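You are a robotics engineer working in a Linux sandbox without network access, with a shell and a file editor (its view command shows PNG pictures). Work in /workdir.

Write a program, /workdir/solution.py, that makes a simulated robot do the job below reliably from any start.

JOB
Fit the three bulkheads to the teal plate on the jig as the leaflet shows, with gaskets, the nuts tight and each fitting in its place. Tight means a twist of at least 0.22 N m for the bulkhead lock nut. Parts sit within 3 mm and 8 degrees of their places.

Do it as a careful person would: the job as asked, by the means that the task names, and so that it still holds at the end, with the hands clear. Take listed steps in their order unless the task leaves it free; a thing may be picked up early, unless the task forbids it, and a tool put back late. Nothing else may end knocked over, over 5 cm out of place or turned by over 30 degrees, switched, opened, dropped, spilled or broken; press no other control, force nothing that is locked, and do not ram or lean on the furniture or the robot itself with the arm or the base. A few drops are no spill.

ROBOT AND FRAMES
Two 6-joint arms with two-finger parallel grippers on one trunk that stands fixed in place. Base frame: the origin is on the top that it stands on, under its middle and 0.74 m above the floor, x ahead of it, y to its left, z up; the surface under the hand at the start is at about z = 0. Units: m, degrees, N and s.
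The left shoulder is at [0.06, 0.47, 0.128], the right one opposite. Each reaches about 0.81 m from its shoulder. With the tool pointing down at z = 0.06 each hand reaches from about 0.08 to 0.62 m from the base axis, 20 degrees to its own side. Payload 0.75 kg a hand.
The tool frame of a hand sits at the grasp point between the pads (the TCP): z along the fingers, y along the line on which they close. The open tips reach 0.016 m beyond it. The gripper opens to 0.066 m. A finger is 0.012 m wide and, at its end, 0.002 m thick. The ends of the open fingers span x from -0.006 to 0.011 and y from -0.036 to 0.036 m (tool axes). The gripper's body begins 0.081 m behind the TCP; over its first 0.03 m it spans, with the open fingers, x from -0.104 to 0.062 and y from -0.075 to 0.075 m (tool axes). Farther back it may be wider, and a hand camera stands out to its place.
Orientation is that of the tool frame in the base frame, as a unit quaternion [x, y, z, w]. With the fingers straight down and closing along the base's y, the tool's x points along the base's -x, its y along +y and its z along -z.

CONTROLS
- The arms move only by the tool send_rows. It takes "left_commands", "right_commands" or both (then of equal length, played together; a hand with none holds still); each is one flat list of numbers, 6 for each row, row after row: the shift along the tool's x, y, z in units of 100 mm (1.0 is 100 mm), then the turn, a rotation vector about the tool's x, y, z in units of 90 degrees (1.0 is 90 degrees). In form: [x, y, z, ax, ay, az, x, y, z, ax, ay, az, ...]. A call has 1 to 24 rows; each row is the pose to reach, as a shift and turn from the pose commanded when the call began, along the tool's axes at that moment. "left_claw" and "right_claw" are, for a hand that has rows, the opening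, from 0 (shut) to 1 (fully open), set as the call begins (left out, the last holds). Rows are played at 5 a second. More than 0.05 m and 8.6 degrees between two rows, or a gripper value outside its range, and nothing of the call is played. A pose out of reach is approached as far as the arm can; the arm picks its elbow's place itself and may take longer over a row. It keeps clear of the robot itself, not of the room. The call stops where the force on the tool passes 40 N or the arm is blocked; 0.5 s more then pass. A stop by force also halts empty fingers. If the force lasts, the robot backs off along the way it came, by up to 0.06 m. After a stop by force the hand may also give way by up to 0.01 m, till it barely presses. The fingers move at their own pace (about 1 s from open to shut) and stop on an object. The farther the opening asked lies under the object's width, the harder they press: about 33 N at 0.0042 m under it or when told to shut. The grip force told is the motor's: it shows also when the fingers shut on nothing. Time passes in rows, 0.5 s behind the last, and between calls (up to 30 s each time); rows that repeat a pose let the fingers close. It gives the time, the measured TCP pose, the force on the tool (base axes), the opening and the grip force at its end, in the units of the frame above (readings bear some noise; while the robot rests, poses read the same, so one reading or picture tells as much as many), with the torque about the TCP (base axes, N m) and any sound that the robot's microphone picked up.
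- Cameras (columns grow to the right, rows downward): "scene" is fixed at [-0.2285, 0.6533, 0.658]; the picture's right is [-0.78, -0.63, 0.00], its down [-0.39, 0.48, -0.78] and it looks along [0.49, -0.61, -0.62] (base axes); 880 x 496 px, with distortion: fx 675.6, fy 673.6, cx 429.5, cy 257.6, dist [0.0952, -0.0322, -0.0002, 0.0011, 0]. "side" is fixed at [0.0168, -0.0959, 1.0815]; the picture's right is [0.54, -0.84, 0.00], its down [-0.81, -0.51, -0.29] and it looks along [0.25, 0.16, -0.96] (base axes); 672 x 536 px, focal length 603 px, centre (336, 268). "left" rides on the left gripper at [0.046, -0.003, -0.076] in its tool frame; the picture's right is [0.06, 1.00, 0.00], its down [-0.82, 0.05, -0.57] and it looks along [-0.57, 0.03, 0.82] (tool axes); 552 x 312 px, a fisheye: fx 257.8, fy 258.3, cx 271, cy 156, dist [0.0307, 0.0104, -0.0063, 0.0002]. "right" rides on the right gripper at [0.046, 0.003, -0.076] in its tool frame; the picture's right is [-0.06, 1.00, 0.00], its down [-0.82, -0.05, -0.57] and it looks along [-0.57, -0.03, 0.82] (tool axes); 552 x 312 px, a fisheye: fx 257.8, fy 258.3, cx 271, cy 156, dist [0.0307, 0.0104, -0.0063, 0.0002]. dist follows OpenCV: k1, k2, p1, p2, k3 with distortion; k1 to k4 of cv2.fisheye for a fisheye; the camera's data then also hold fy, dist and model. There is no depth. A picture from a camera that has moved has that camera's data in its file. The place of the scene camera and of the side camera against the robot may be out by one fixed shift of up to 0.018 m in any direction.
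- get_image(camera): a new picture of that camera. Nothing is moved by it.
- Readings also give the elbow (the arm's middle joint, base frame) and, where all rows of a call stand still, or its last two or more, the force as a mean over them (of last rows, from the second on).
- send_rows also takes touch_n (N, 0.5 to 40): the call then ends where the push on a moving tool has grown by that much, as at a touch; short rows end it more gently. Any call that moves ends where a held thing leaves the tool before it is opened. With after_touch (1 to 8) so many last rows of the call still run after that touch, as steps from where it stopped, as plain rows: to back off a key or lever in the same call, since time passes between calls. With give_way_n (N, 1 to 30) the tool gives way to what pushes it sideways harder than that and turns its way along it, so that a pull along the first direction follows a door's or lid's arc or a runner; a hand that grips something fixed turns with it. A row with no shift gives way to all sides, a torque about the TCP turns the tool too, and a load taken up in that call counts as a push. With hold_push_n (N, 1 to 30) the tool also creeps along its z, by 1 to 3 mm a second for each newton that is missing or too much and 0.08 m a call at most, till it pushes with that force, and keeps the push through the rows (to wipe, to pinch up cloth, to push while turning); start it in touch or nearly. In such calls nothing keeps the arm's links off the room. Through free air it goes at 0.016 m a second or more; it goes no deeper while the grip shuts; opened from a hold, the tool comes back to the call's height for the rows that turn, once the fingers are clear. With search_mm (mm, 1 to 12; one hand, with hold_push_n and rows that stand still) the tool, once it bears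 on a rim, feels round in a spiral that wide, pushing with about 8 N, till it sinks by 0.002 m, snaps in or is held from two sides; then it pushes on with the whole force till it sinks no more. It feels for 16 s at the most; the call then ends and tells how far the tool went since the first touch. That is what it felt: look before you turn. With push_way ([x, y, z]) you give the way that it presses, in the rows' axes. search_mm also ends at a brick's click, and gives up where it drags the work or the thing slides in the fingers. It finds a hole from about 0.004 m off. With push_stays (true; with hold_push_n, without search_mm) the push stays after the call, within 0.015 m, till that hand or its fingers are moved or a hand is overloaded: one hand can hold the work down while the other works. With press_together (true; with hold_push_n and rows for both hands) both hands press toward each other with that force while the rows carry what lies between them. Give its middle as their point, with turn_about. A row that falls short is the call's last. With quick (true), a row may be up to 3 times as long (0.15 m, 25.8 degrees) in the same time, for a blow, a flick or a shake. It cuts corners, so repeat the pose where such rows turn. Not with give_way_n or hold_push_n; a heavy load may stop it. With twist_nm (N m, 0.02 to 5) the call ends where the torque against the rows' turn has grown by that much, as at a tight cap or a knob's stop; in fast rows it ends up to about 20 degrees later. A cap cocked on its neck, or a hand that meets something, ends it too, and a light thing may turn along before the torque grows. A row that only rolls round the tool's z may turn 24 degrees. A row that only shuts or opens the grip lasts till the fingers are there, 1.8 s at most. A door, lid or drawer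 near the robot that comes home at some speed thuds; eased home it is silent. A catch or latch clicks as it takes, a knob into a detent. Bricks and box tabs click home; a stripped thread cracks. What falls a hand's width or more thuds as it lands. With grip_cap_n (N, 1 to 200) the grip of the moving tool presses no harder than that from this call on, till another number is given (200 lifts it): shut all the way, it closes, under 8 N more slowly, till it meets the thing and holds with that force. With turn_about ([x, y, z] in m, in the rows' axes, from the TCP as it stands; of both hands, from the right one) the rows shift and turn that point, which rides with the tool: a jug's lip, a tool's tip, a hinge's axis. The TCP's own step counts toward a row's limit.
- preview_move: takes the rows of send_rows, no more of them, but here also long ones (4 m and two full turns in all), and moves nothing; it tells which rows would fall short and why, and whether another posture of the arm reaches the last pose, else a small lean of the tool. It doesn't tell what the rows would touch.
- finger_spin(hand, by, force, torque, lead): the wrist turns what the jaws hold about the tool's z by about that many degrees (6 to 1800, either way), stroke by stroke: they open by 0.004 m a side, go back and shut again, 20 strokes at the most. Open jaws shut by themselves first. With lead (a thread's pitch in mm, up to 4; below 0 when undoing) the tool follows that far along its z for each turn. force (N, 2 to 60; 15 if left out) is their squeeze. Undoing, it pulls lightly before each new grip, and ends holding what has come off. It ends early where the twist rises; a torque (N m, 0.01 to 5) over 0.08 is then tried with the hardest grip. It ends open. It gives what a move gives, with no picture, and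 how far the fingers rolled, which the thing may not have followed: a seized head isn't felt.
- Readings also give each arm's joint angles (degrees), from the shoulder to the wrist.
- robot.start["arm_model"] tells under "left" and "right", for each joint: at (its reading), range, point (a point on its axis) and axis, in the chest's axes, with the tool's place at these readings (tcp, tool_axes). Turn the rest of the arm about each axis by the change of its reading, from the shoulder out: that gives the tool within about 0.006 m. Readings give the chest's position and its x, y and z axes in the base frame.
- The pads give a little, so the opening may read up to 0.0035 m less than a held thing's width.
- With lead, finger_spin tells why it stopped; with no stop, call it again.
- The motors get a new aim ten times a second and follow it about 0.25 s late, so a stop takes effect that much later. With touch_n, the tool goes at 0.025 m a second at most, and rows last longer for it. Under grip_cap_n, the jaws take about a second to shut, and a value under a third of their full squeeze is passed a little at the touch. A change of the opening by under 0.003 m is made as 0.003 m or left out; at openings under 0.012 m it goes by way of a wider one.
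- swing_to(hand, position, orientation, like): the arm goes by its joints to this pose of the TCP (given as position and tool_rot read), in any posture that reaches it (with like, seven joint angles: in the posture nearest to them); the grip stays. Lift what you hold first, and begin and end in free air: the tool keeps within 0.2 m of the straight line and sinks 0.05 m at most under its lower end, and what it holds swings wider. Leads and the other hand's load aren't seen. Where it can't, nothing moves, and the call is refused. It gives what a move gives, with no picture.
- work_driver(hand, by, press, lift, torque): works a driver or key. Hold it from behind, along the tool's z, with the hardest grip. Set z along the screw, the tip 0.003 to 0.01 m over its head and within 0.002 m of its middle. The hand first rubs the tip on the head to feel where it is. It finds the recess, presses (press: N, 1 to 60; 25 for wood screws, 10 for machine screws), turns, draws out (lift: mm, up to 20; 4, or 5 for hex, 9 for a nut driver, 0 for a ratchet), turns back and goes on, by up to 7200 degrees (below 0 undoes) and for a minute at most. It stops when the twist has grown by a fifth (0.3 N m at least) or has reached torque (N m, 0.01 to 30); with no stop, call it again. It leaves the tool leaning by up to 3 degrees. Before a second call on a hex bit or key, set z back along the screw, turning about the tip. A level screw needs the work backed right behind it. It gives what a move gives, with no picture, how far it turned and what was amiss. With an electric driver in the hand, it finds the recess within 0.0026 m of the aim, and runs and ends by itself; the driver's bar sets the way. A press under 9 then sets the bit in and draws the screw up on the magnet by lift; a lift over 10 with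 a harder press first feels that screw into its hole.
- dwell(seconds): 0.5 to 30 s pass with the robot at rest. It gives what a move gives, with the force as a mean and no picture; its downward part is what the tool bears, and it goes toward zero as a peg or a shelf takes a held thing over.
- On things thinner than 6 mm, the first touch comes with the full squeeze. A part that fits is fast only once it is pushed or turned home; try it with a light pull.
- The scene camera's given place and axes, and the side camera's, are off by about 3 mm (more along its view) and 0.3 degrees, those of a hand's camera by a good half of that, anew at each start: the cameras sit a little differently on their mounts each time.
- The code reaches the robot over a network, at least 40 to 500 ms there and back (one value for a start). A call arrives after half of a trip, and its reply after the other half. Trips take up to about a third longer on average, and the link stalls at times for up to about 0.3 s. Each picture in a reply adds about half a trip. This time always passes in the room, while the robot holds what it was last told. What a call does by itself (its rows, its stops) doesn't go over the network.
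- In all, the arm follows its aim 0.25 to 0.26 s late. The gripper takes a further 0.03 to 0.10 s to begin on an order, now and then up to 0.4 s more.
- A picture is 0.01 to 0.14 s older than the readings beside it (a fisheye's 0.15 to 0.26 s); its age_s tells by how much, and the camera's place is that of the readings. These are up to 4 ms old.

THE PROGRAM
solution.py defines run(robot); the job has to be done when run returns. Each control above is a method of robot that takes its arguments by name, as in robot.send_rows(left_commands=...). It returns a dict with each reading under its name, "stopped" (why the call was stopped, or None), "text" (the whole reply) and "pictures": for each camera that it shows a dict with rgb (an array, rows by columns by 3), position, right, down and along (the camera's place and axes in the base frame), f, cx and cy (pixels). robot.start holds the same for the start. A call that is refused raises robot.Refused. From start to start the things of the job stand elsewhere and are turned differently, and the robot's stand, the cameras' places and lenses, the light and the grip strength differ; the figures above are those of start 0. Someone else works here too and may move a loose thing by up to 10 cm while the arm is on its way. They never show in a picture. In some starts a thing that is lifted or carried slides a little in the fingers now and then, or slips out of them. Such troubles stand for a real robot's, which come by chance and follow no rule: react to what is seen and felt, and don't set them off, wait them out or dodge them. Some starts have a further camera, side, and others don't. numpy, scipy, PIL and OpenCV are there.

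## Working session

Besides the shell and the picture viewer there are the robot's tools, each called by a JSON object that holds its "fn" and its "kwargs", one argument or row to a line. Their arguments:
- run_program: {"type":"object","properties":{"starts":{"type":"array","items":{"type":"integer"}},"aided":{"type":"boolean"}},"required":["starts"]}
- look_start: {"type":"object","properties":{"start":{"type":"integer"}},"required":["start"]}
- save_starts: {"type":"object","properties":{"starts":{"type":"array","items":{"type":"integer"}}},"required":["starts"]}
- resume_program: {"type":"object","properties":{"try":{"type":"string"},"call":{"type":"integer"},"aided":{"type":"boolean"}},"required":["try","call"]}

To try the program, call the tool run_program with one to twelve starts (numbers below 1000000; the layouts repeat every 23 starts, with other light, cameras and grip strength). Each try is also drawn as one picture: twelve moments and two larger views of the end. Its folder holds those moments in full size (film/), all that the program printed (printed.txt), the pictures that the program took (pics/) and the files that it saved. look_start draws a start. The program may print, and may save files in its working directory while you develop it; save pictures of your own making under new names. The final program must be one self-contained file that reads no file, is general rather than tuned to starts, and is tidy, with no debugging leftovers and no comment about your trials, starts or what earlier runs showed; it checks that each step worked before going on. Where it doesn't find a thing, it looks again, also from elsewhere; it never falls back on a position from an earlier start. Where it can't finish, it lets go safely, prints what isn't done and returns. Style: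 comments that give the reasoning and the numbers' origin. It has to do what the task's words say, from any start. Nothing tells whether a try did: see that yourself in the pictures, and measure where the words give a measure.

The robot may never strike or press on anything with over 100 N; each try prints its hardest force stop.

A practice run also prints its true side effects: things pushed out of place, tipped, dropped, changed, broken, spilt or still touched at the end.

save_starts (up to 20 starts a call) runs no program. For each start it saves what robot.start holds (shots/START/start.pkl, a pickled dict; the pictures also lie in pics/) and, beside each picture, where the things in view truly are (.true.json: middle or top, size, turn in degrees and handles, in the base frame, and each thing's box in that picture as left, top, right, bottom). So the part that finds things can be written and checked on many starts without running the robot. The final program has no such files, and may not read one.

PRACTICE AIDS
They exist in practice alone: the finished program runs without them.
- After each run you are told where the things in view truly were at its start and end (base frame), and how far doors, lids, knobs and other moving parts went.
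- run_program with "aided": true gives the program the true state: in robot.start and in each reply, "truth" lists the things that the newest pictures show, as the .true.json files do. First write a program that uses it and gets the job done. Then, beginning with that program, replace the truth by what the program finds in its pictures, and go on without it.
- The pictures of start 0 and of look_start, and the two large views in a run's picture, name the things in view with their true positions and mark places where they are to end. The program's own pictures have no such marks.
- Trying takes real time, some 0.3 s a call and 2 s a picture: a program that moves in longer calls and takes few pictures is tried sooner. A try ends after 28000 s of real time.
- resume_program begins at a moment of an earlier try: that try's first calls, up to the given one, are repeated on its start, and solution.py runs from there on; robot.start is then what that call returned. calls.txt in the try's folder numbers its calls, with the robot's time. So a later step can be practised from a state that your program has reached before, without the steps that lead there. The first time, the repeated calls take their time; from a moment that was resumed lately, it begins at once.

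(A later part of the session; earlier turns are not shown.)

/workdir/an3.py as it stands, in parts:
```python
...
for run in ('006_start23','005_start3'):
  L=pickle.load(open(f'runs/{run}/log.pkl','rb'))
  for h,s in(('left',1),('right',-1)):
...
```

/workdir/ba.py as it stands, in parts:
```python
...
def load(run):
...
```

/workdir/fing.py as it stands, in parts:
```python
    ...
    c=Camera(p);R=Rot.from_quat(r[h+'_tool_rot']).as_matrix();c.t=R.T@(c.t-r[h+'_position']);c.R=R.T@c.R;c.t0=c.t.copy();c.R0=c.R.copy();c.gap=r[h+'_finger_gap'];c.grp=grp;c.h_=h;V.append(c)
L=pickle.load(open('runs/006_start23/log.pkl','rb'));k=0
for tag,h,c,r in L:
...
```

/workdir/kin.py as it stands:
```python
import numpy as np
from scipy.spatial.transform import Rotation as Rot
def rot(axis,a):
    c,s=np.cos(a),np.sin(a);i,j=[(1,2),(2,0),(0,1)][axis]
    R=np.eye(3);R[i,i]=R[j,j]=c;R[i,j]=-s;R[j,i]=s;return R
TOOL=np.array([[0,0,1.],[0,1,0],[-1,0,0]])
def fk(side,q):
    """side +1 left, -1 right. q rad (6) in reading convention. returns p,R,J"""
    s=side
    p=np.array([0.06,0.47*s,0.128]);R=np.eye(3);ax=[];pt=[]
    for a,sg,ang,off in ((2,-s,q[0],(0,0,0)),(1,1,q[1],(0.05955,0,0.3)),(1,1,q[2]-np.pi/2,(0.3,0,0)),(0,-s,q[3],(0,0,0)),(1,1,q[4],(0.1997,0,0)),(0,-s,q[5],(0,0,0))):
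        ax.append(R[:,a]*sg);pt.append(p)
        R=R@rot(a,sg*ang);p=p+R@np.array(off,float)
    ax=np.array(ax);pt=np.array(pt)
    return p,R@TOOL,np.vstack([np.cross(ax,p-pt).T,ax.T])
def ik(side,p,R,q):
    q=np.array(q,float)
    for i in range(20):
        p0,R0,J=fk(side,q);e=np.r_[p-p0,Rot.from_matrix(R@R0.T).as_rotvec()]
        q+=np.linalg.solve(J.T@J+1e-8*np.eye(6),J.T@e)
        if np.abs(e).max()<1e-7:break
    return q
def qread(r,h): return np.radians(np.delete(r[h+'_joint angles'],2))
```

View /workdir/v/a.png

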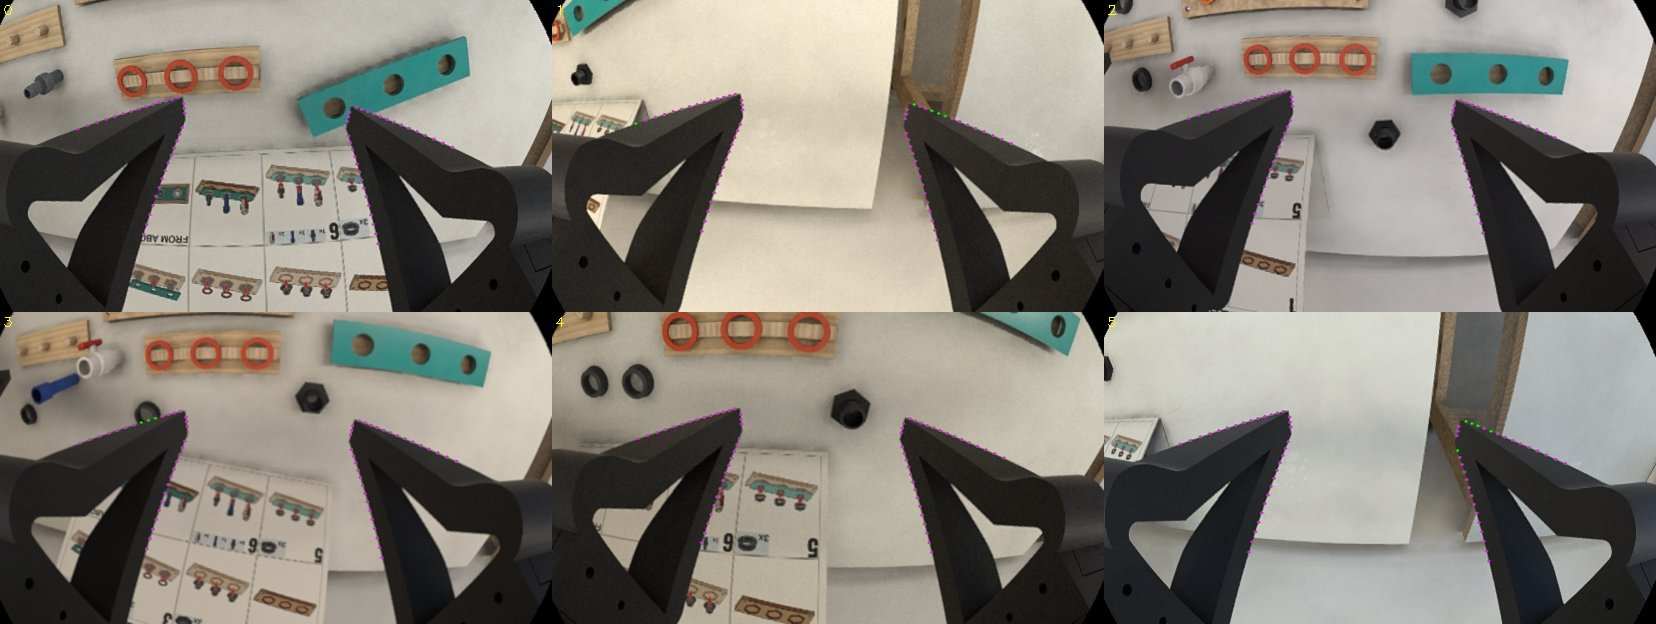

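```bash
cd /workdir && rm -f fing.pkl && mkdir -p src && cat > src/a_arm.py <<'E'
import cv2
import numpy as np
from scipy.spatial.transform import Rotation

MM, DEG = 1e-3, np.pi / 180
X, Y, Z = np.eye(3)


def pose(at=(0, 0, 0), turn=(0, 0, 0)):
    T = np.eye(4)
    T[:3, :3] = cv2.Rodrigues(np.asarray(turn, float))[0]
    T[:3, 3] = at
    return T


def inverse(T):
    return np.linalg.inv(T)


def apply(T, points):
    return np.asarray(points) @ T[:3, :3].T + T[:3, 3]


def nudge(T, twist):
    """T shifted by twist[:3] and turned about its own origin by twist[3:], in the outer axes."""
    moved = pose(turn=twist[3:]) @ T
    moved[:3, 3] = T[:3, 3] + twist[:3]
    return moved


def twist_between(A, B):
    return np.r_[B[:3, 3] - A[:3, 3], Rotation.from_matrix(B[:3, :3] @ A[:3, :3].T).as_rotvec()]


def raised(T, height):
    return pose(height * Z) @ T


def norm(v):
    return np.linalg.norm(v, axis=-1)


def unit(v):
    return v / np.maximum(norm(v), 1e-12)[..., None]


UPPER, FOREARM, HAND = np.array([0.05955, 0, 0.3]), 0.3, 0.1997
FLANGE = pose(turn=90 * DEG * Y)


class Arm:
    def __init__(self, robot, name):
        self.robot, self.name = robot, name
        self.side = 1 if name == "left" else -1
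        self.shoulder = np.array([0.06, 0.47 * self.side, 0.128])
        self.read(robot.start)
        self.aim = self.q.copy()

    def chain(self, q):
        """Pose of the TCP and its Jacobian at the joint angles q."""
        s = self.side
        links = ((-s * Z, q[0], 0 * X), (Y, q[1], UPPER), (Y, q[2] - 90 * DEG, FOREARM * X),
                 (-s * X, q[3], 0 * X), (Y, q[4], HAND * X), (-s * X, q[5], 0 * X))
        T, axes, pivots = pose(self.shoulder), [], []
        for axis, angle, link in links:
            axes.append(T[:3, :3] @ axis)
            pivots.append(T[:3, 3])
            T = T @ pose(turn=axis * angle)
            T[:3, 3] += T[:3, :3] @ link
        return T @ FLANGE, np.c_[np.cross(axes, T[:3, 3] - pivots), axes].T

    def angles(self, T):
        """Joint angles for the TCP pose T, elbow up and wrist bent down."""
        x, y, h = T[:3, 3] - HAND * T[:3, 2] - self.shoulder
        heading, r = np.arctan2(y, x), np.hypot(x, y)
        d, a, b = np.hypot(r, h), norm(UPPER), FOREARM
        inner = np.arccos(np.clip([(a * a + d * d - b * b) / (2 * a * d), (b * b + d * d - a * a) / (2 * b * d)], -1, 1))
        upper = np.arctan2(r, h) - inner[0] - np.arctan2(UPPER[0], UPPER[2])
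        fore = np.arctan2(r, h) + inner[1]
        M = (pose(turn=(90 * DEG - fore) * Y) @ pose(turn=-heading * Z) @ T @ FLANGE.T)[:3, :3]
        s = -self.side
        return np.array([s * heading, upper, fore - upper, s * np.arctan2(M[1, 0], -M[2, 0]),
                         np.arccos(np.clip(M[0, 0], -1, 1)), s * np.arctan2(M[0, 1], M[0, 2])])

    def read(self, reply):
        self.reply = reply
        turn = Rotation.from_quat(reply[self.name + "_tool_rot"]).as_rotvec()
        self.q = self.angles(pose(reply[self.name + "_position"], turn))
        self.gap = reply[self.name + "_finger_gap"]

    def play(self, aims, **options):
        start = inverse(self.chain(self.aim)[0])
        rows = []
        for q in aims:
            step = twist_between(np.eye(4), start @ self.chain(q)[0])
            rows += list(step[:3] / 0.1) + list(step[3:] / (90 * DEG))
        self.read(self.robot.send_rows(**{self.name + "_commands": [float(v) for v in rows]}, **options))
        self.aim = np.array(aims[-1])
E
cat > src/x1.py <<'E'
import pickle
np.set_printoptions(precision=2,suppress=True,linewidth=170)
def down(x,y,z,yaw=0): return pose([x,y,z],yaw*DEG*Z)@pose(turn=180*DEG*Y)
def run(robot):
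    LOG=[];rng=np.random.default_rng(1)
    A={h:Arm(robot,h) for h in('left','right')}
    def swing(a,T):
        q=a.angles(T)
        r=robot.swing_to(hand=a.name,position=[float(v) for v in T[:3,3]],orientation=[float(v) for v in Rotation.from_matrix(T[:3,:3]).as_quat()],like=[float(v) for v in np.insert(q/DEG,2,0)])
        a.read(r);a.aim=q;LOG.append((a.name,'swing',[q],a.q,r['t']));return r
    def play(a,aims,tag,**k):
        a.play(aims,**k);LOG.append((a.name,tag,aims,a.q,a.reply['t']))
        if a.reply['stopped']:print(a.reply['stopped'])
    def dwell(a,s,tag='dwell'):
        a.read(robot.dwell(seconds=s));LOG.append((a.name,tag,[a.aim],a.q,a.reply['t']))
    for a in A.values(): r=swing(a,down(.3,.42*a.side,.22))
    print(r['text'])
    B=np.array([.15,1.0,.6,.4,.4,.4])*DEG
    for a,y in ((A['left'],0.0),(A['right'],-.2)):
        swing(a,down(.21,y,.2));print((a.aim-a.q)/DEG)
        r=swing(a,down(.21,y,.2));print((a.aim-a.q)/DEG,r['t'])
        for s in (2,4,8,16,30,30): dwell(a,s);print(s,(a.aim-a.q)/DEG)
        q0=a.aim.copy()
        for i in range(50):
            dq=(q0-a.q)*0.5+rng.normal(0,1,6)*rng.choice([.1,.3,1.2])*DEG*[.5,1,1,.5,1,1]
            use=rng.random(6)<.7
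            goal=a.q+dq*use;push=np.sign(dq)*use*B*rng.choice([.6,1,1.3])
            play(a,[goal+push]*int(rng.choice([2,3,5]))+[goal],'step')
            if i%3==0: dwell(a,2)
        swing(a,down(.21,y,.2));swing(a,down(.3,.42*a.side,.22))
    pickle.dump(LOG,open('log.pkl','wb'))
E
cat src/a_arm.py src/x1.py > solution.py
```

```text
(no output)
```

{"fn": "run_program", "kwargs": {
  "starts": [0,4],
  "aided": true
}}

```text
start 0: the program ran to its end; ended at 476 s after 156 calls; force stops 0; side effects: none; picture: runs/007_start0/film.png
truly, at the start (base frame, m): bulkhead plate middle [0.364, 0.324, 0.024], turned -64.0 degrees; small bulkhead middle [0.01, 0.125, 0.016], turned -156.0 degrees; bulkhead gasket middle [0.362, 0.123, 0.019], turned -88.0 degrees; small bulkhead middle [0.187, 0.31, 0.016], turned -119.0 degrees; bulkhead gasket middle [0.364, 0.053, 0.019], turned -88.0 degrees; small bulkhead middle [0.098, 0.31, 0.016], turned -115.0 degrees; bulkhead gasket middle [0.367, -0.017, 0.019], turned -88.0 degrees; drain valve middle [0.399, -0.355, 0.044], turned 83.0 degrees; overflow pipe middle [0.184, -0.183, 0.048], turned 125.0 degrees; return barb middle [0.349, -0.161, 0.037], turned -87.0 degrees; bulkhead lock nut middle [0.151, -0.275, 0.008], turned 119.0 degrees; bulkhead lock nut middle [0.096, 0.011, 0.008], turned -59.0 degrees; bulkhead lock nut middle [0.259, -0.427, 0.008], turned 154.0 degrees; fitting board middle [0.275, -0.23, 0.014], turned -90.0 degrees; gasket board middle [0.364, 0.053, 0.009], turned -88.0 degrees; plate rest middle [0.364, 0.324, 0.01], turned -64.0 degrees
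truly, at the end (base frame, m): bulkhead plate middle [0.364, 0.324, 0.024], turned -64.0 degrees; small bulkhead middle [0.01, 0.125, 0.016], turned -156.0 degrees; bulkhead gasket middle [0.362, 0.123, 0.019], turned -88.0 degrees; small bulkhead middle [0.187, 0.31, 0.016], turned -119.0 degrees; bulkhead gasket middle [0.364, 0.053, 0.019], turned -88.0 degrees; small bulkhead middle [0.098, 0.31, 0.016], turned -115.0 degrees; bulkhead gasket middle [0.367, -0.017, 0.019], turned -88.0 degrees; drain valve middle [0.399, -0.355, 0.044], turned 83.0 degrees; overflow pipe middle [0.184, -0.183, 0.048], turned 125.0 degrees; return barb middle [0.349, -0.161, 0.037], turned -87.0 degrees; bulkhead lock nut middle [0.151, -0.275, 0.008], turned 119.0 degrees; bulkhead lock nut middle [0.096, 0.011, 0.008], turned -59.0 degrees; bulkhead lock nut middle [0.259, -0.427, 0.008], turned 154.0 degrees; plate rest middle [0.364, 0.324, 0.01], turned -64.0 degrees; fitting board middle [0.275, -0.23, 0.014], turned -90.0 degrees; bulkhead leaflet middle [0.577, 0.162, 0.133], turned -86.0 degrees
t: 3.5
left_position: [0.3012, 0.4197, 0.2146]
left_tool_rot: [0.0, 1.0, 0.002, -0.011]
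left_contact_force: [9.7, -1.1, 4.9]
left_torque: [0.11, 0.28, 0.0]
left_finger_gap: 0.066
left_finger_force: 0.1
left_joint angles: [11.7, -20.5, 0.0, 113.4, 0.1, 88.3, 11.6]
left_elbow: [0.0121, 0.4798, 0.43]
right_position: [0.3017, -0.4186, 0.215]
right_tool_rot: [-0.001, 1.0, -0.003, -0.01]
right_contact_force: [8.6, 1.7, 5.2]
right_torque: [-0.1, 0.37, -0.02]
right_finger_gap: 0.066
right_finger_force: 0.0
right_joint angles: [12.1, -20.3, 0.0, 113.2, -0.1, 88.4, 12.0]
right_elbow: [0.013, -0.4799, 0.43]
chest position: [0.0001, -0.0001, 0.128]
chest axes: [[1.0, -0.0001, 0.0], [0.0001, 1.0, 0.0], [0.0, 0.0, 1.0]]
[ 0.31 -0.3  -0.86 -0.12  0.03  0.41]
[ 0.17 -0.35 -0.86 -0.15  0.2   0.27] 6.8
2 [ 0.16 -0.47 -0.62 -0.16  0.07  0.26]
4 [ 0.15 -0.58 -0.38 -0.16 -0.06  0.24]
8 [ 0.13 -0.67 -0.3  -0.16 -0.04  0.23]
16 [ 0.13 -0.8  -0.33 -0.12  0.01  0.23]
30 [ 0.1  -1.01 -0.18 -0.05 -0.15  0.21]
30 [ 0.08 -0.97 -0.35 -0.05 -0.01  0.19]
[ 0.22  0.   -0.76  0.1  -0.37  0.09]
[ 0.08 -0.08 -0.6   0.1  -0.45  0.07] 243.4
2 [ 0.06 -0.1  -0.48  0.05 -0.44  0.06]
4 [ 0.14 -0.12 -0.4  -0.07 -0.3   0.15]
8 [ 0.11 -0.28 -0.27 -0.07 -0.27  0.12]
16 [ 0.08 -0.39 -0.23 -0.07 -0.2   0.08]
30 [-0.   -0.55 -0.16 -0.01 -0.21 -0.  ]
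30 [ 0.   -0.59 -0.2  -0.01 -0.14  0.  ]

start 4: the program ran to its end; ended at 464 s after 156 calls; force stops 0; side effects: none; picture: runs/007_start4/film.png
truly, at the start (base frame, m): bulkhead plate middle [0.276, 0.177, 0.024], turned -89.0 degrees; small bulkhead middle [0.064, -0.1, 0.016], turned -75.0 degrees; bulkhead gasket middle [0.349, -0.007, 0.019], turned -83.0 degrees; small bulkhead middle [0.049, 0.281, 0.016], turned 172.0 degrees; bulkhead gasket middle [0.358, -0.076, 0.019], turned -83.0 degrees; small bulkhead middle [0.368, 0.081, 0.016], turned 155.0 degrees; bulkhead gasket middle [0.366, -0.146, 0.019], turned -83.0 degrees; drain valve middle [0.052, -0.283, 0.044], turned -127.0 degrees; overflow pipe middle [0.45, -0.355, 0.048], turned -61.0 degrees; return barb middle [0.206, -0.412, 0.037], turned -66.0 degrees; bulkhead lock nut middle [0.177, -0.292, 0.008], turned -51.0 degrees; bulkhead lock nut middle [0.076, -0.194, 0.008], turned 112.0 degrees; bulkhead lock nut middle [0.367, -0.324, 0.008], turned -148.0 degrees; fitting board middle [0.275, -0.38, 0.014], turned -90.0 degrees; gasket board middle [0.358, -0.076, 0.009], turned -83.0 degrees; plate rest middle [0.276, 0.177, 0.01], turned -89.0 degrees
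truly, at the end (base frame, m): bulkhead plate middle [0.276, 0.177, 0.024], turned -89.0 degrees; small bulkhead middle [0.064, -0.1, 0.016], turned -75.0 degrees; bulkhead gasket middle [0.349, -0.007, 0.019], turned -83.0 degrees; small bulkhead middle [0.049, 0.281, 0.016], turned 172.0 degrees; bulkhead gasket middle [0.358, -0.076, 0.019], turned -83.0 degrees; small bulkhead middle [0.368, 0.081, 0.016], turned 155.0 degrees; bulkhead gasket middle [0.366, -0.146, 0.019], turned -83.0 degrees; drain valve middle [0.052, -0.283, 0.044], turned -127.0 degrees; overflow pipe middle [0.45, -0.355, 0.048], turned -61.0 degrees; return barb middle [0.206, -0.412, 0.037], turned -66.0 degrees; bulkhead lock nut middle [0.177, -0.292, 0.008], turned -51.0 degrees; bulkhead lock nut middle [0.076, -0.194, 0.008], turned 112.0 degrees; bulkhead lock nut middle [0.367, -0.324, 0.008], turned -148.0 degrees; fitting board middle [0.275, -0.38, 0.014], turned -90.0 degrees; plate rest middle [0.276, 0.177, 0.01], turned -89.0 degrees; gasket board middle [0.358, -0.076, 0.009], turned -83.0 degrees
t: 3.6
left_position: [0.3015, 0.419, 0.2149]
left_tool_rot: [0.0, 1.0, 0.003, -0.011]
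left_contact_force: [9.2, -2.6, 4.3]
left_torque: [0.03, 0.3, 0.07]
left_finger_gap: 0.066
left_finger_force: 0.0
left_joint angles: [12.0, -20.3, 0.0, 113.2, -0.1, 88.4, 12.0]
left_elbow: [0.0129, 0.48, 0.4299]
right_position: [0.3041, -0.4175, 0.2156]
right_tool_rot: [0.0, 1.0, -0.002, -0.005]
right_contact_force: [9.6, 3.3, 3.7]
right_torque: [0.12, -0.29, -0.03]
right_finger_gap: 0.066
right_finger_force: 0.0
right_joint angles: [12.2, -20.2, 0.0, 113.0, -0.1, 87.9, 12.2]
right_elbow: [0.0142, -0.48, 0.43]
chest position: [-0.0002, -0.0, 0.128]
chest axes: [[1.0, 0.0, 0.0], [0.0, 1.0, 0.0], [0.0, 0.0, 1.0]]
[ 0.07 -0.13 -1.14  0.17  0.36  0.21]
[ 0.05 -0.25 -0.9   0.17  0.24  0.07] 6.7
2 [ 0.04 -0.25 -0.84  0.14  0.29  0.16]
4 [-0.04 -0.34 -0.69  0.25  0.27  0.1 ]
8 [-0.04 -0.58 -0.41  0.17  0.08  0.1 ]
16 [-0.09 -0.67 -0.49  0.21  0.14  0.05]
30 [-0.05 -0.75 -0.62  0.13  0.21  0.08]
30 [-0.07 -0.89 -0.54  0.17  0.15  0.07]
[ 0.26 -0.05 -0.78  0.   -0.35  0.15]
[ 0.06 -0.07 -0.77  0.1  -0.29 -0.07] 236.9
2 [ 0.1  -0.14 -0.59  0.05 -0.29 -0.02]
4 [ 0.08 -0.16 -0.44  0.03 -0.17  0.08]
8 [ 0.08 -0.24 -0.33 -0.02 -0.1   0.08]
16 [ 0.04 -0.35 -0.26 -0.02 -0.06  0.04]
30 [-0.01 -0.49 -0.23  0.03 -0.05 -0.01]
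30 [ 0.01 -0.61 -0.16 -0.01 -0.16  0.01]
```

```bash
cd /workdir && cat > t3.py <<'E'
import pickle,numpy as np,cv2
D=np.pi/180
W=300;rows=[]
for run in('007_start0','007_start4'):
  L=pickle.load(open(f'runs/{run}/log.pkl','rb'))
  for h in('left','right'):
    ims=[np.full((W,W,3),255,np.uint8) for j in range(6)];prev=None
    for j,im in enumerate(ims):
        S=[1,3,3,1.5,2,2][j]
        for v in np.arange(-3,3.1,.5):
            k=int(W/2+v/S*W/2);c=(150,)*3 if v==0 else (225,)*3;cv2.line(im,(k,0),(k,W),c);cv2.line(im,(0,k),(W,k),c)
        cv2.line(im,(0,W),(W,0),(200,200,200));cv2.putText(im,f'{run[-6:]} {h} j{j} +-{S}',(3,14),0,.45,0)
    for n,tag,aims,q,t in L:
        if n!=h: continue
        if tag=='step':
            x=(aims[0]-prev)/D;y=(q-prev)/D
            for j,im in enumerate(ims):
                S=[1,3,3,1.5,2,2][j];cv2.circle(im,(int(W/2+x[j]/S*W/2),int(W/2-y[j]/S*W/2)),3,{3:(0,0,255),4:(0,160,0),6:(255,0,0)}[len(aims)],-1)
        prev=q
    rows.append(np.hstack(ims))
cv2.imwrite('v/a.png',np.vstack(rows))
L=pickle.load(open('runs/006_start23/log.pkl','rb'))
from kin import *
E=[]
for tag,h,c,r in L:
    if tag=='pic' or h is None: continue
    s=1 if h=='left' else -1;q=qread(r,h);p,R,J=fk(s,q)
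    el=np.array([0.06,0.47*s,0.128])+rot(2,-s*q[0])@rot(1,q[1])@[0.05955,0,0.3]
    E.append(np.r_[(p-r[h+'_position'])*1e3,np.degrees(Rot.from_matrix(R@Rot.from_quat(r[h+'_tool_rot']).as_matrix().T).as_rotvec()),(el-r[h+'_elbow'])*1e3])
print(np.mean(E,0).round(2),np.std(E,0).round(2))
for tag,h,c,r in L:
    if tag=='creep': print(r['left_position'],r['left_tool_rot'],r['left_joint angles'],r['left_elbow'])
r=[r for tag,h,c,r in L if tag=='pic'][0];print({k:v for k,v in r['pictures']['left'].items() if k!='rgb'})
E
python3 t3.py
```

```text
[-0.09 -0.03 -0.03 -0.01  0.03 -0.03  0.02  0.01 -0.03] [0.25 0.22 0.26 0.06 0.06 0.08 0.29 0.32 0.29]
[0.2118, 0.0798, 0.0864] [-0.002, 1.0, -0.003, 0.005] [68.9, 15.8, 0.0, 96.5, -0.3, 67.1, 69.1] [0.11, 0.34, 0.4001]
[0.2117, 0.0801, 0.0857] [-0.002, 1.0, -0.003, 0.005] [68.9, 15.9, 0.0, 96.6, -0.3, 67.0, 69.1] [0.11, 0.34, 0.4001]
[0.2117, 0.0803, 0.0853] [-0.002, 1.0, -0.003, 0.003] [68.9, 15.9, 0.0, 96.6, -0.3, 67.0, 69.1] [0.11, 0.34, 0.4001]
[0.2115, 0.0804, 0.0852] [-0.002, 1.0, -0.003, 0.003] [68.9, 15.9, 0.0, 96.7, -0.3, 67.0, 69.1] [0.11, 0.34, 0.4001]
[0.2115, 0.0806, 0.0848] [-0.002, 1.0, -0.002, 0.003] [68.9, 16.0, 0.0, 96.7, -0.3, 67.0, 69.1] [0.11, 0.34, 0.4001]
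[0.2115, 0.0806, 0.0843] [-0.002, 1.0, -0.002, 0.003] [68.9, 16.0, 0.0, 96.7, -0.3, 67.0, 69.1] [0.11, 0.3391, 0.4]
[0.2115, 0.0807, 0.0841] [-0.002, 1.0, -0.002, 0.003] [68.9, 16.0, 0.0, 96.7, -0.3, 67.0, 69.1] [0.11, 0.3391, 0.4]
[0.2114, 0.0808, 0.0838] [-0.001, 1.0, -0.001, 0.003] [68.9, 16.0, 0.0, 96.8, -0.3, 66.9, 69.1] [0.11, 0.3391, 0.4]
{'position': array([0.3536, 0.018 , 0.1711]), 'right': array([-0.0529,  0.9984, -0.0203]), 'down': array([0.4992, 0.044 , 0.8654]), 'along': array([ 0.8649,  0.0356, -0.5006]), 'f': 257.8, 'cx': 271.0, 'cy': 156.0, 'fy': 258.3, 'dist': array([ 0.0307,  0.0104, -0.0063,  0.0002]), 'model': 'fisheye', 'age_s': 0.213}
```

View /workdir/v/a.png

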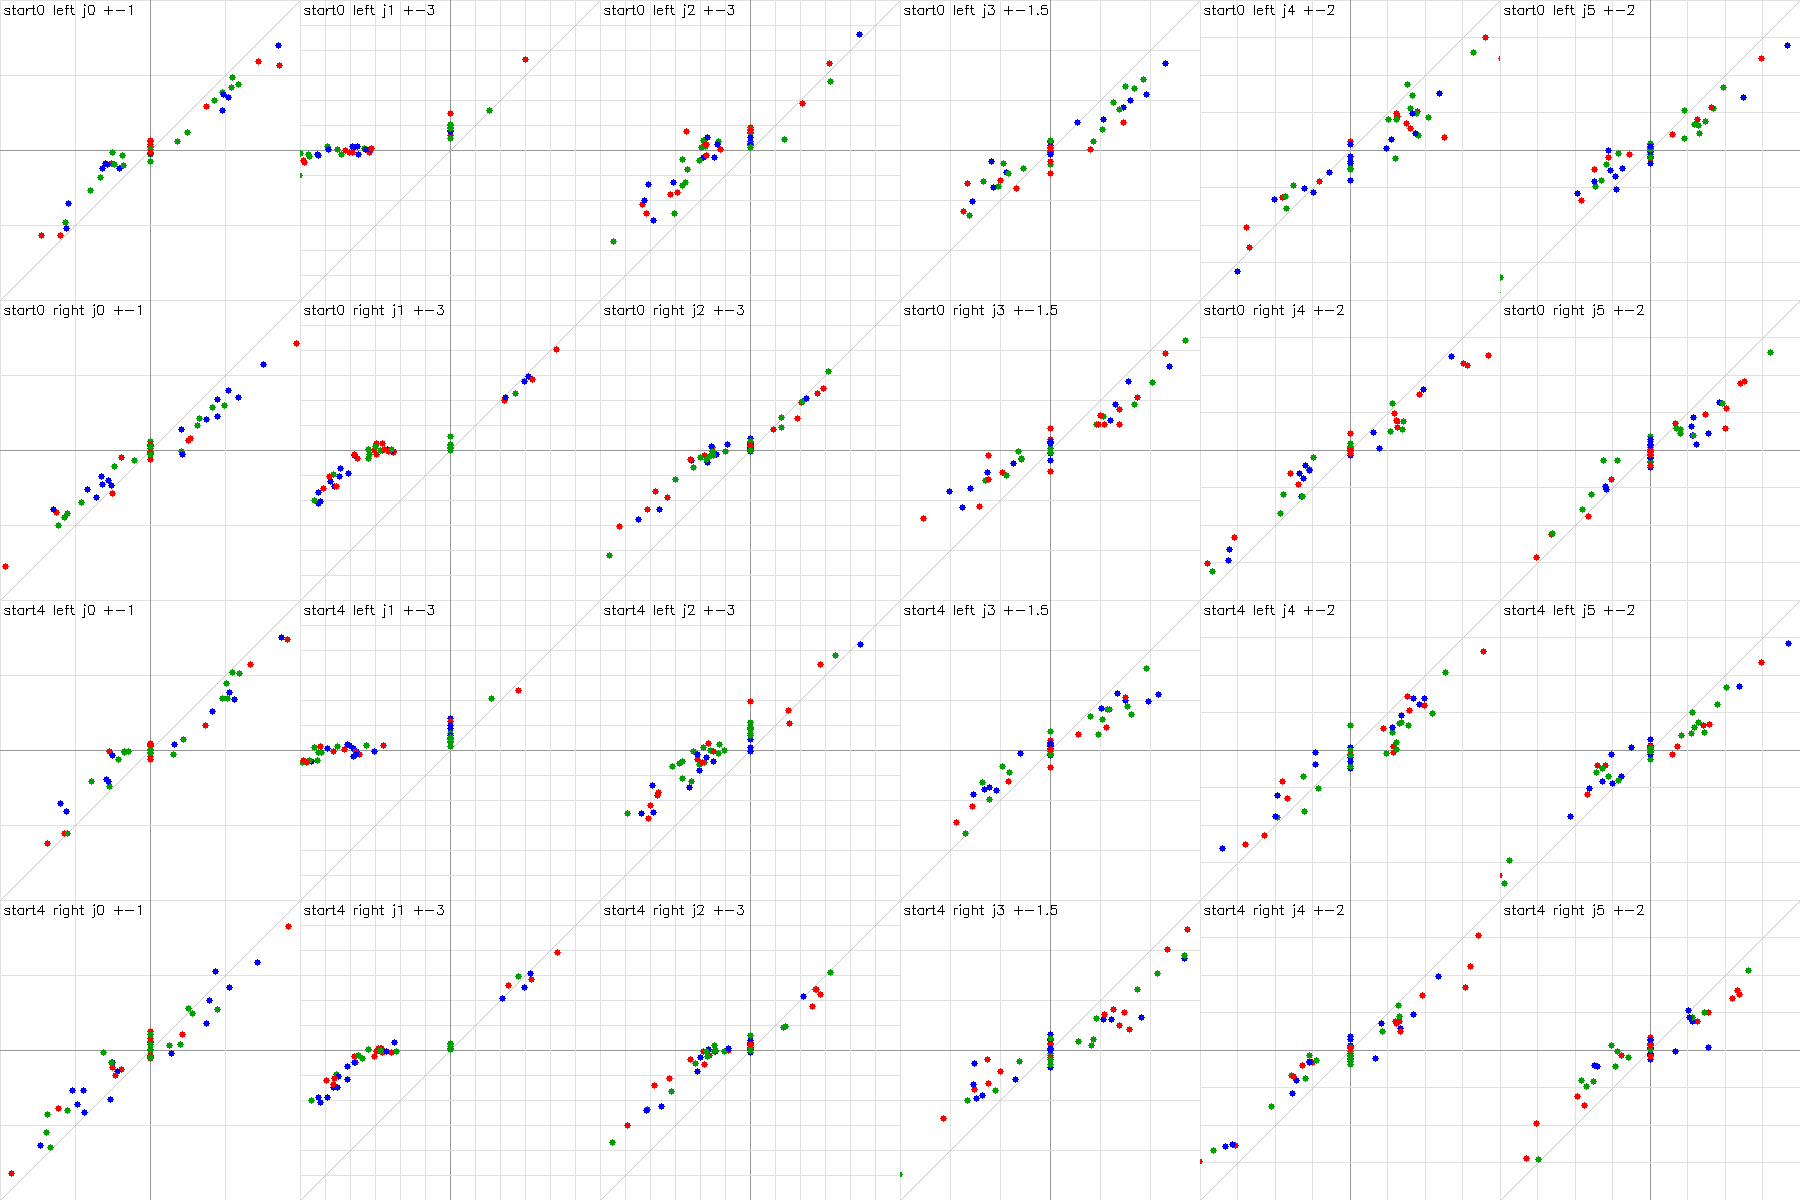

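```bash
cd /workdir && cat > src/x2.py <<'E'
import pickle
np.set_printoptions(precision=2,suppress=True,linewidth=170)
def down(x,y,z,yaw=0): return pose([x,y,z],yaw*DEG*Z)@pose(turn=180*DEG*Y)
def run(robot):
    LOG=[]
    A={h:Arm(robot,h) for h in('left','right')}
    def log(a,tag):
        r=dict(a.reply);r.pop('truth',None);LOG.append((a.name,tag,a.aim.copy(),r))
        if r['stopped']:print(r['stopped'])
    def swing(a,T):
        q=a.angles(T)
        r=robot.swing_to(hand=a.name,position=[float(v) for v in T[:3,3]],orientation=[float(v) for v in Rotation.from_matrix(T[:3,:3]).as_quat()],like=[float(v) for v in np.insert(q/DEG,2,0)])
        a.read(r);a.aim=q;log(a,'swing')
    for a in A.values(): swing(a,down(.3,.42*a.side,.22))
    for a in A.values():
        for r,z in ((.16,.2),(.25,.2),(.35,.2),(.35,.3),(.43,.2),(.49,.2)):
            swing(a,down(.06+r,.47*a.side,z));q0=a.aim.copy();d=np.array([2,3,2,2,2,2])*DEG
            a.play([q0-d/2,q0-d,q0-d,q0-d,q0-d/2,q0]);log(a,'up')
            a.play([q0+d/2,q0+d,q0+d,q0+d,q0+d/2,q0]);log(a,'down')
        for i in range(10): a.play([q0-[0,1.5*DEG,0.4*DEG,0,0,0]]*2);log(a,'hold')
        swing(a,down(.3,.42*a.side,.22))
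    pickle.dump(LOG,open('log.pkl','wb'))
E
cat src/a_arm.py src/x2.py > solution.py
```

```text
(no output)
```

{"fn": "run_program", "kwargs": {
  "starts": [1,2,7],
  "aided": true
}}

```text
start 1: the program ran to its end; ended at 107 s after 60 calls; force stops 0; side effects: none; picture: runs/008_start1/film.png
truly, at the start (base frame, m): bulkhead plate middle [0.193, 0.333, 0.024], turned -95.0 degrees; small bulkhead middle [0.044, 0.118, 0.016], turned 116.0 degrees; bulkhead gasket middle [0.264, 0.078, 0.019], turned -94.0 degrees; small bulkhead middle [0.328, 0.153, 0.016], turned -93.0 degrees; bulkhead gasket middle [0.26, 0.008, 0.019], turned -94.0 degrees; small bulkhead middle [0.329, 0.301, 0.016], turned 3.0 degrees; bulkhead gasket middle [0.255, -0.062, 0.019], turned -94.0 degrees; drain valve middle [0.41, -0.297, 0.044], turned 104.0 degrees; overflow pipe middle [0.132, -0.359, 0.048], turned 140.0 degrees; return barb middle [0.281, -0.418, 0.037], turned -34.0 degrees; bulkhead lock nut middle [0.023, -0.265, 0.008], turned 172.0 degrees; bulkhead lock nut middle [0.09, -0.104, 0.008], turned 158.0 degrees; bulkhead lock nut middle [0.319, -0.207, 0.008], turned -73.0 degrees; bulkhead leaflet middle [0.487, 0.096, 0.133], turned -94.0 degrees; gasket board middle [0.26, 0.008, 0.009], turned -94.0 degrees; fitting board middle [0.225, -0.28, 0.014], turned -90.0 degrees
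truly, at the end (base frame, m): bulkhead plate middle [0.193, 0.333, 0.024], turned -95.0 degrees; small bulkhead middle [0.044, 0.118, 0.016], turned 116.0 degrees; bulkhead gasket middle [0.264, 0.078, 0.019], turned -94.0 degrees; small bulkhead middle [0.328, 0.153, 0.016], turned -93.0 degrees; bulkhead gasket middle [0.26, 0.008, 0.019], turned -94.0 degrees; small bulkhead middle [0.329, 0.301, 0.016], turned 3.0 degrees; bulkhead gasket middle [0.255, -0.062, 0.019], turned -94.0 degrees; drain valve middle [0.41, -0.297, 0.044], turned 104.0 degrees; overflow pipe middle [0.132, -0.359, 0.048], turned 140.0 degrees; return barb middle [0.281, -0.418, 0.037], turned -34.0 degrees; bulkhead lock nut middle [0.023, -0.265, 0.008], turned 172.0 degrees; bulkhead lock nut middle [0.09, -0.104, 0.008], turned 158.0 degrees; bulkhead lock nut middle [0.319, -0.207, 0.008], turned -73.0 degrees; plate rest middle [0.193, 0.333, 0.01], turned -95.0 degrees; fitting board middle [0.225, -0.28, 0.014], turned -90.0 degrees; bulkhead leaflet middle [0.487, 0.096, 0.133], turned -94.0 degrees

start 2: the program ran to its end; ended at 87 s after 60 calls; force stops 0; side effects: none; picture: runs/008_start2/film.png
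truly, at the start (base frame, m): bulkhead plate middle [0.25, 0.306, 0.024], turned -91.0 degrees; small bulkhead middle [0.121, 0.145, 0.016], turned -59.0 degrees; bulkhead gasket middle [0.31, 0.066, 0.019], turned -92.0 degrees; small bulkhead middle [0.385, 0.342, 0.016], turned -12.0 degrees; bulkhead gasket middle [0.308, -0.004, 0.019], turned -92.0 degrees; small bulkhead middle [0.156, 0.309, 0.016], turned 153.0 degrees; bulkhead gasket middle [0.305, -0.074, 0.019], turned -92.0 degrees; drain valve middle [0.236, -0.269, 0.044], turned -11.0 degrees; overflow pipe middle [0.369, -0.214, 0.056], turned -174.0 degrees; return barb middle [0.392, 0.031, 0.037], turned -55.0 degrees; bulkhead lock nut middle [0.328, -0.452, 0.008], turned 159.0 degrees; bulkhead lock nut middle [-0.017, -0.22, 0.008], turned 19.0 degrees; bulkhead lock nut middle [0.221, -0.348, 0.008], turned 33.0 degrees; gasket board middle [0.308, -0.004, 0.009], turned -92.0 degrees; plate rest middle [0.25, 0.306, 0.01], turned -91.0 degrees; bulkhead leaflet middle [0.569, 0.105, 0.133], turned -81.0 degrees
truly, at the end (base frame, m): bulkhead plate middle [0.25, 0.306, 0.024], turned -91.0 degrees; small bulkhead middle [0.121, 0.145, 0.016], turned -59.0 degrees; bulkhead gasket middle [0.31, 0.066, 0.019], turned -92.0 degrees; small bulkhead middle [0.385, 0.342, 0.016], turned -12.0 degrees; bulkhead gasket middle [0.308, -0.004, 0.019], turned -92.0 degrees; small bulkhead middle [0.156, 0.309, 0.016], turned 153.0 degrees; bulkhead gasket middle [0.305, -0.074, 0.019], turned -92.0 degrees; drain valve middle [0.236, -0.269, 0.044], turned -11.0 degrees; overflow pipe middle [0.369, -0.214, 0.056], turned -174.0 degrees; return barb middle [0.392, 0.031, 0.037], turned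 -55.0 degrees; bulkhead lock nut middle [0.328, -0.452, 0.008], turned 159.0 degrees; bulkhead lock nut middle [-0.017, -0.22, 0.008], turned 19.0 degrees; bulkhead lock nut middle [0.221, -0.348, 0.008], turned 33.0 degrees; plate rest middle [0.25, 0.306, 0.01], turned -91.0 degrees; fitting board middle [0.378, -0.248, 0.014], turned -111.0 degrees; bulkhead leaflet middle [0.569, 0.105, 0.133], turned -81.0 degrees

start 7: the program ran to its end; ended at 81 s after 60 calls; force stops 0; side effects: none; picture: runs/008_start7/film.png
truly, at the start (base frame, m): bulkhead plate middle [0.299, 0.117, 0.024], turned -79.0 degrees; small bulkhead middle [0.104, 0.243, 0.016], turned -87.0 degrees; bulkhead gasket middle [0.323, -0.074, 0.019], turned -96.0 degrees; small bulkhead middle [0.432, -0.035, 0.016], turned -8.0 degrees; bulkhead gasket middle [0.316, -0.144, 0.019], turned -96.0 degrees; small bulkhead middle [0.064, 0.138, 0.016], turned -46.0 degrees; bulkhead gasket middle [0.309, -0.213, 0.019], turned -96.0 degrees; drain valve middle [0.274, -0.501, 0.052], turned 151.0 degrees; overflow pipe middle [0.13, -0.103, 0.048], turned 131.0 degrees; return barb middle [0.241, -0.368, 0.045], turned -154.0 degrees; bulkhead lock nut middle [0.354, -0.412, 0.008], turned -82.0 degrees; bulkhead lock nut middle [0.359, -0.6, 0.008], turned 174.0 degrees; bulkhead lock nut middle [0.127, -0.268, 0.008], turned -9.0 degrees; fitting board middle [0.25, -0.41, 0.014], turned -74.0 degrees; gasket board middle [0.316, -0.144, 0.009], turned -96.0 degrees; bulkhead leaflet middle [0.585, -0.103, 0.133], turned -94.0 degrees
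truly, at the end (base frame, m): bulkhead plate middle [0.299, 0.117, 0.024], turned -79.0 degrees; small bulkhead middle [0.104, 0.243, 0.016], turned -87.0 degrees; bulkhead gasket middle [0.323, -0.074, 0.019], turned -96.0 degrees; small bulkhead middle [0.432, -0.035, 0.016], turned -8.0 degrees; bulkhead gasket middle [0.316, -0.144, 0.019], turned -96.0 degrees; small bulkhead middle [0.064, 0.138, 0.016], turned -46.0 degrees; bulkhead gasket middle [0.309, -0.213, 0.019], turned -96.0 degrees; drain valve middle [0.274, -0.501, 0.052], turned 151.0 degrees; overflow pipe middle [0.13, -0.103, 0.048], turned 131.0 degrees; return barb middle [0.241, -0.368, 0.045], turned -154.0 degrees; bulkhead lock nut middle [0.354, -0.412, 0.008], turned -82.0 degrees; bulkhead lock nut middle [0.359, -0.6, 0.008], turned 174.0 degrees; bulkhead lock nut middle [0.127, -0.268, 0.008], turned -9.0 degrees; fitting board middle [0.25, -0.41, 0.014], turned -74.0 degrees; gasket board middle [0.316, -0.144, 0.009], turned -96.0 degrees; plate rest middle [0.299, 0.117, 0.01], turned -79.0 degrees
```

```bash
cd /workdir && cat > t3.py <<'E'
import pickle,numpy as np,types
exec(open('src/a_arm.py').read())
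np.set_printoptions(precision=2,suppress=True,linewidth=170)
for st in (1,2,7):
  L=pickle.load(open(f'runs/008_start{st}/log.pkl','rb'))
  for h in('left','right'):
    a=Arm(types.SimpleNamespace(start=L[0][3]),h);P=[];E=[]
    for n,tag,aim,r in L:
        if n!=h: continue
        q=np.delete(r[h+'_joint angles'],2)
        if tag=='up': lo=aim/DEG-q
        if tag=='down':
            hi=aim/DEG-q;E.append(np.r_[(hi+lo)/2,(hi-lo)/2])
        if tag=='hold': P.append(r[h+'_position'])
    E=np.array(E);print(st,h,'sh mid',E[:,1],'half',E[:,7],'el mid',E[:,2],'half',E[:,8]);print('      others mid',E[:,[0,3,4,5]].mean(0),'half',E[:,[6,9,10,11]].mean(0),'hold jitter',np.diff(P,axis=0)[2:].std(0)*1e3/1.41)
E
python3 t3.py
```

```text
1 left sh mid [-0.37 -0.65 -1.04 -0.92 -1.21 -1.47] half [-0.8  -0.8  -1.   -1.05 -1.25 -1.3 ] el mid [-0.24 -0.46 -0.16 -0.47 -0.41 -0.34] half [-0.35 -0.4  -0.4  -0.25 -0.25 -0.3 ]
      others mid [ 0.03  0.03 -0.05 -0.04] half [-0.13 -0.23 -0.37 -0.12] hold jitter [0.05 0.06 0.07]
1 right sh mid [-0.32 -0.5  -0.99 -0.92 -1.26 -1.47] half [-0.75 -0.85 -1.05 -1.05 -1.1  -1.4 ] el mid [-0.44 -0.41 -0.26 -0.47 -0.31 -0.39] half [-0.45 -0.45 -0.4  -0.35 -0.55 -0.15]
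      others mid [ 0.02  0.02 -0.08  0.09] half [-0.2  -0.2  -0.23 -0.21] hold jitter [0.13 0.08 0.11]
2 left sh mid [-0.27 -0.7  -1.19 -0.82 -1.66 -1.27] half [-0.7  -1.05 -0.85 -1.05 -0.8  -1.2 ] el mid [-0.34 -0.31 -0.01 -0.62  0.44 -0.44] half [-0.55 -0.15 -0.45 -0.1  -0.6  -0.3 ]
      others mid [-0.11  0.11 -0.13 -0.09] half [-0.27 -0.16 -0.35 -0.31] hold jitter [0.08 0.05 0.17]
2 right sh mid [-0.37 -0.7  -0.79 -1.02 -1.51 -1.22] half [-0.8  -0.85 -1.15 -1.05 -1.15 -1.05] el mid [-0.34 -0.26 -0.71 -0.32 -0.46 -0.64] half [-0.35 -0.2  -0.15 -0.6  -0.3  -0.7 ]
      others mid [-0.12 -0.01 -0.01  0.01] half [-0.16 -0.16 -0.32 -0.18] hold jitter [0.12 0.05 0.08]
7 left sh mid [-0.22 -0.6  -0.94 -0.97 -1.26 -1.37] half [-0.75 -0.85 -1.   -1.1  -1.   -1.2 ] el mid [-0.34 -0.36 -0.46 -0.42 -0.21 -0.34] half [-0.45 -0.5  -0.4  -0.3  -0.65 -0.5 ]
      others mid [-0.03  0.1  -0.08 -0.03] half [-0.2  -0.18 -0.29 -0.2 ] hold jitter [0.12 0.11 0.11]
7 right sh mid [-0.27 -0.7  -0.99 -1.02 -1.26 -1.47] half [-0.6  -0.95 -1.05 -1.05 -1.2  -1.5 ] el mid [-0.34 -0.41 -0.31 -0.37 -0.36 -0.39] half [-0.55 -0.45 -0.55 -0.55 -0.6  -0.25]
      others mid [-0.03  0.01 -0.03 -0.03] half [-0.18 -0.21 -0.29 -0.17] hold jitter [0.06 0.06 0.08]
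```

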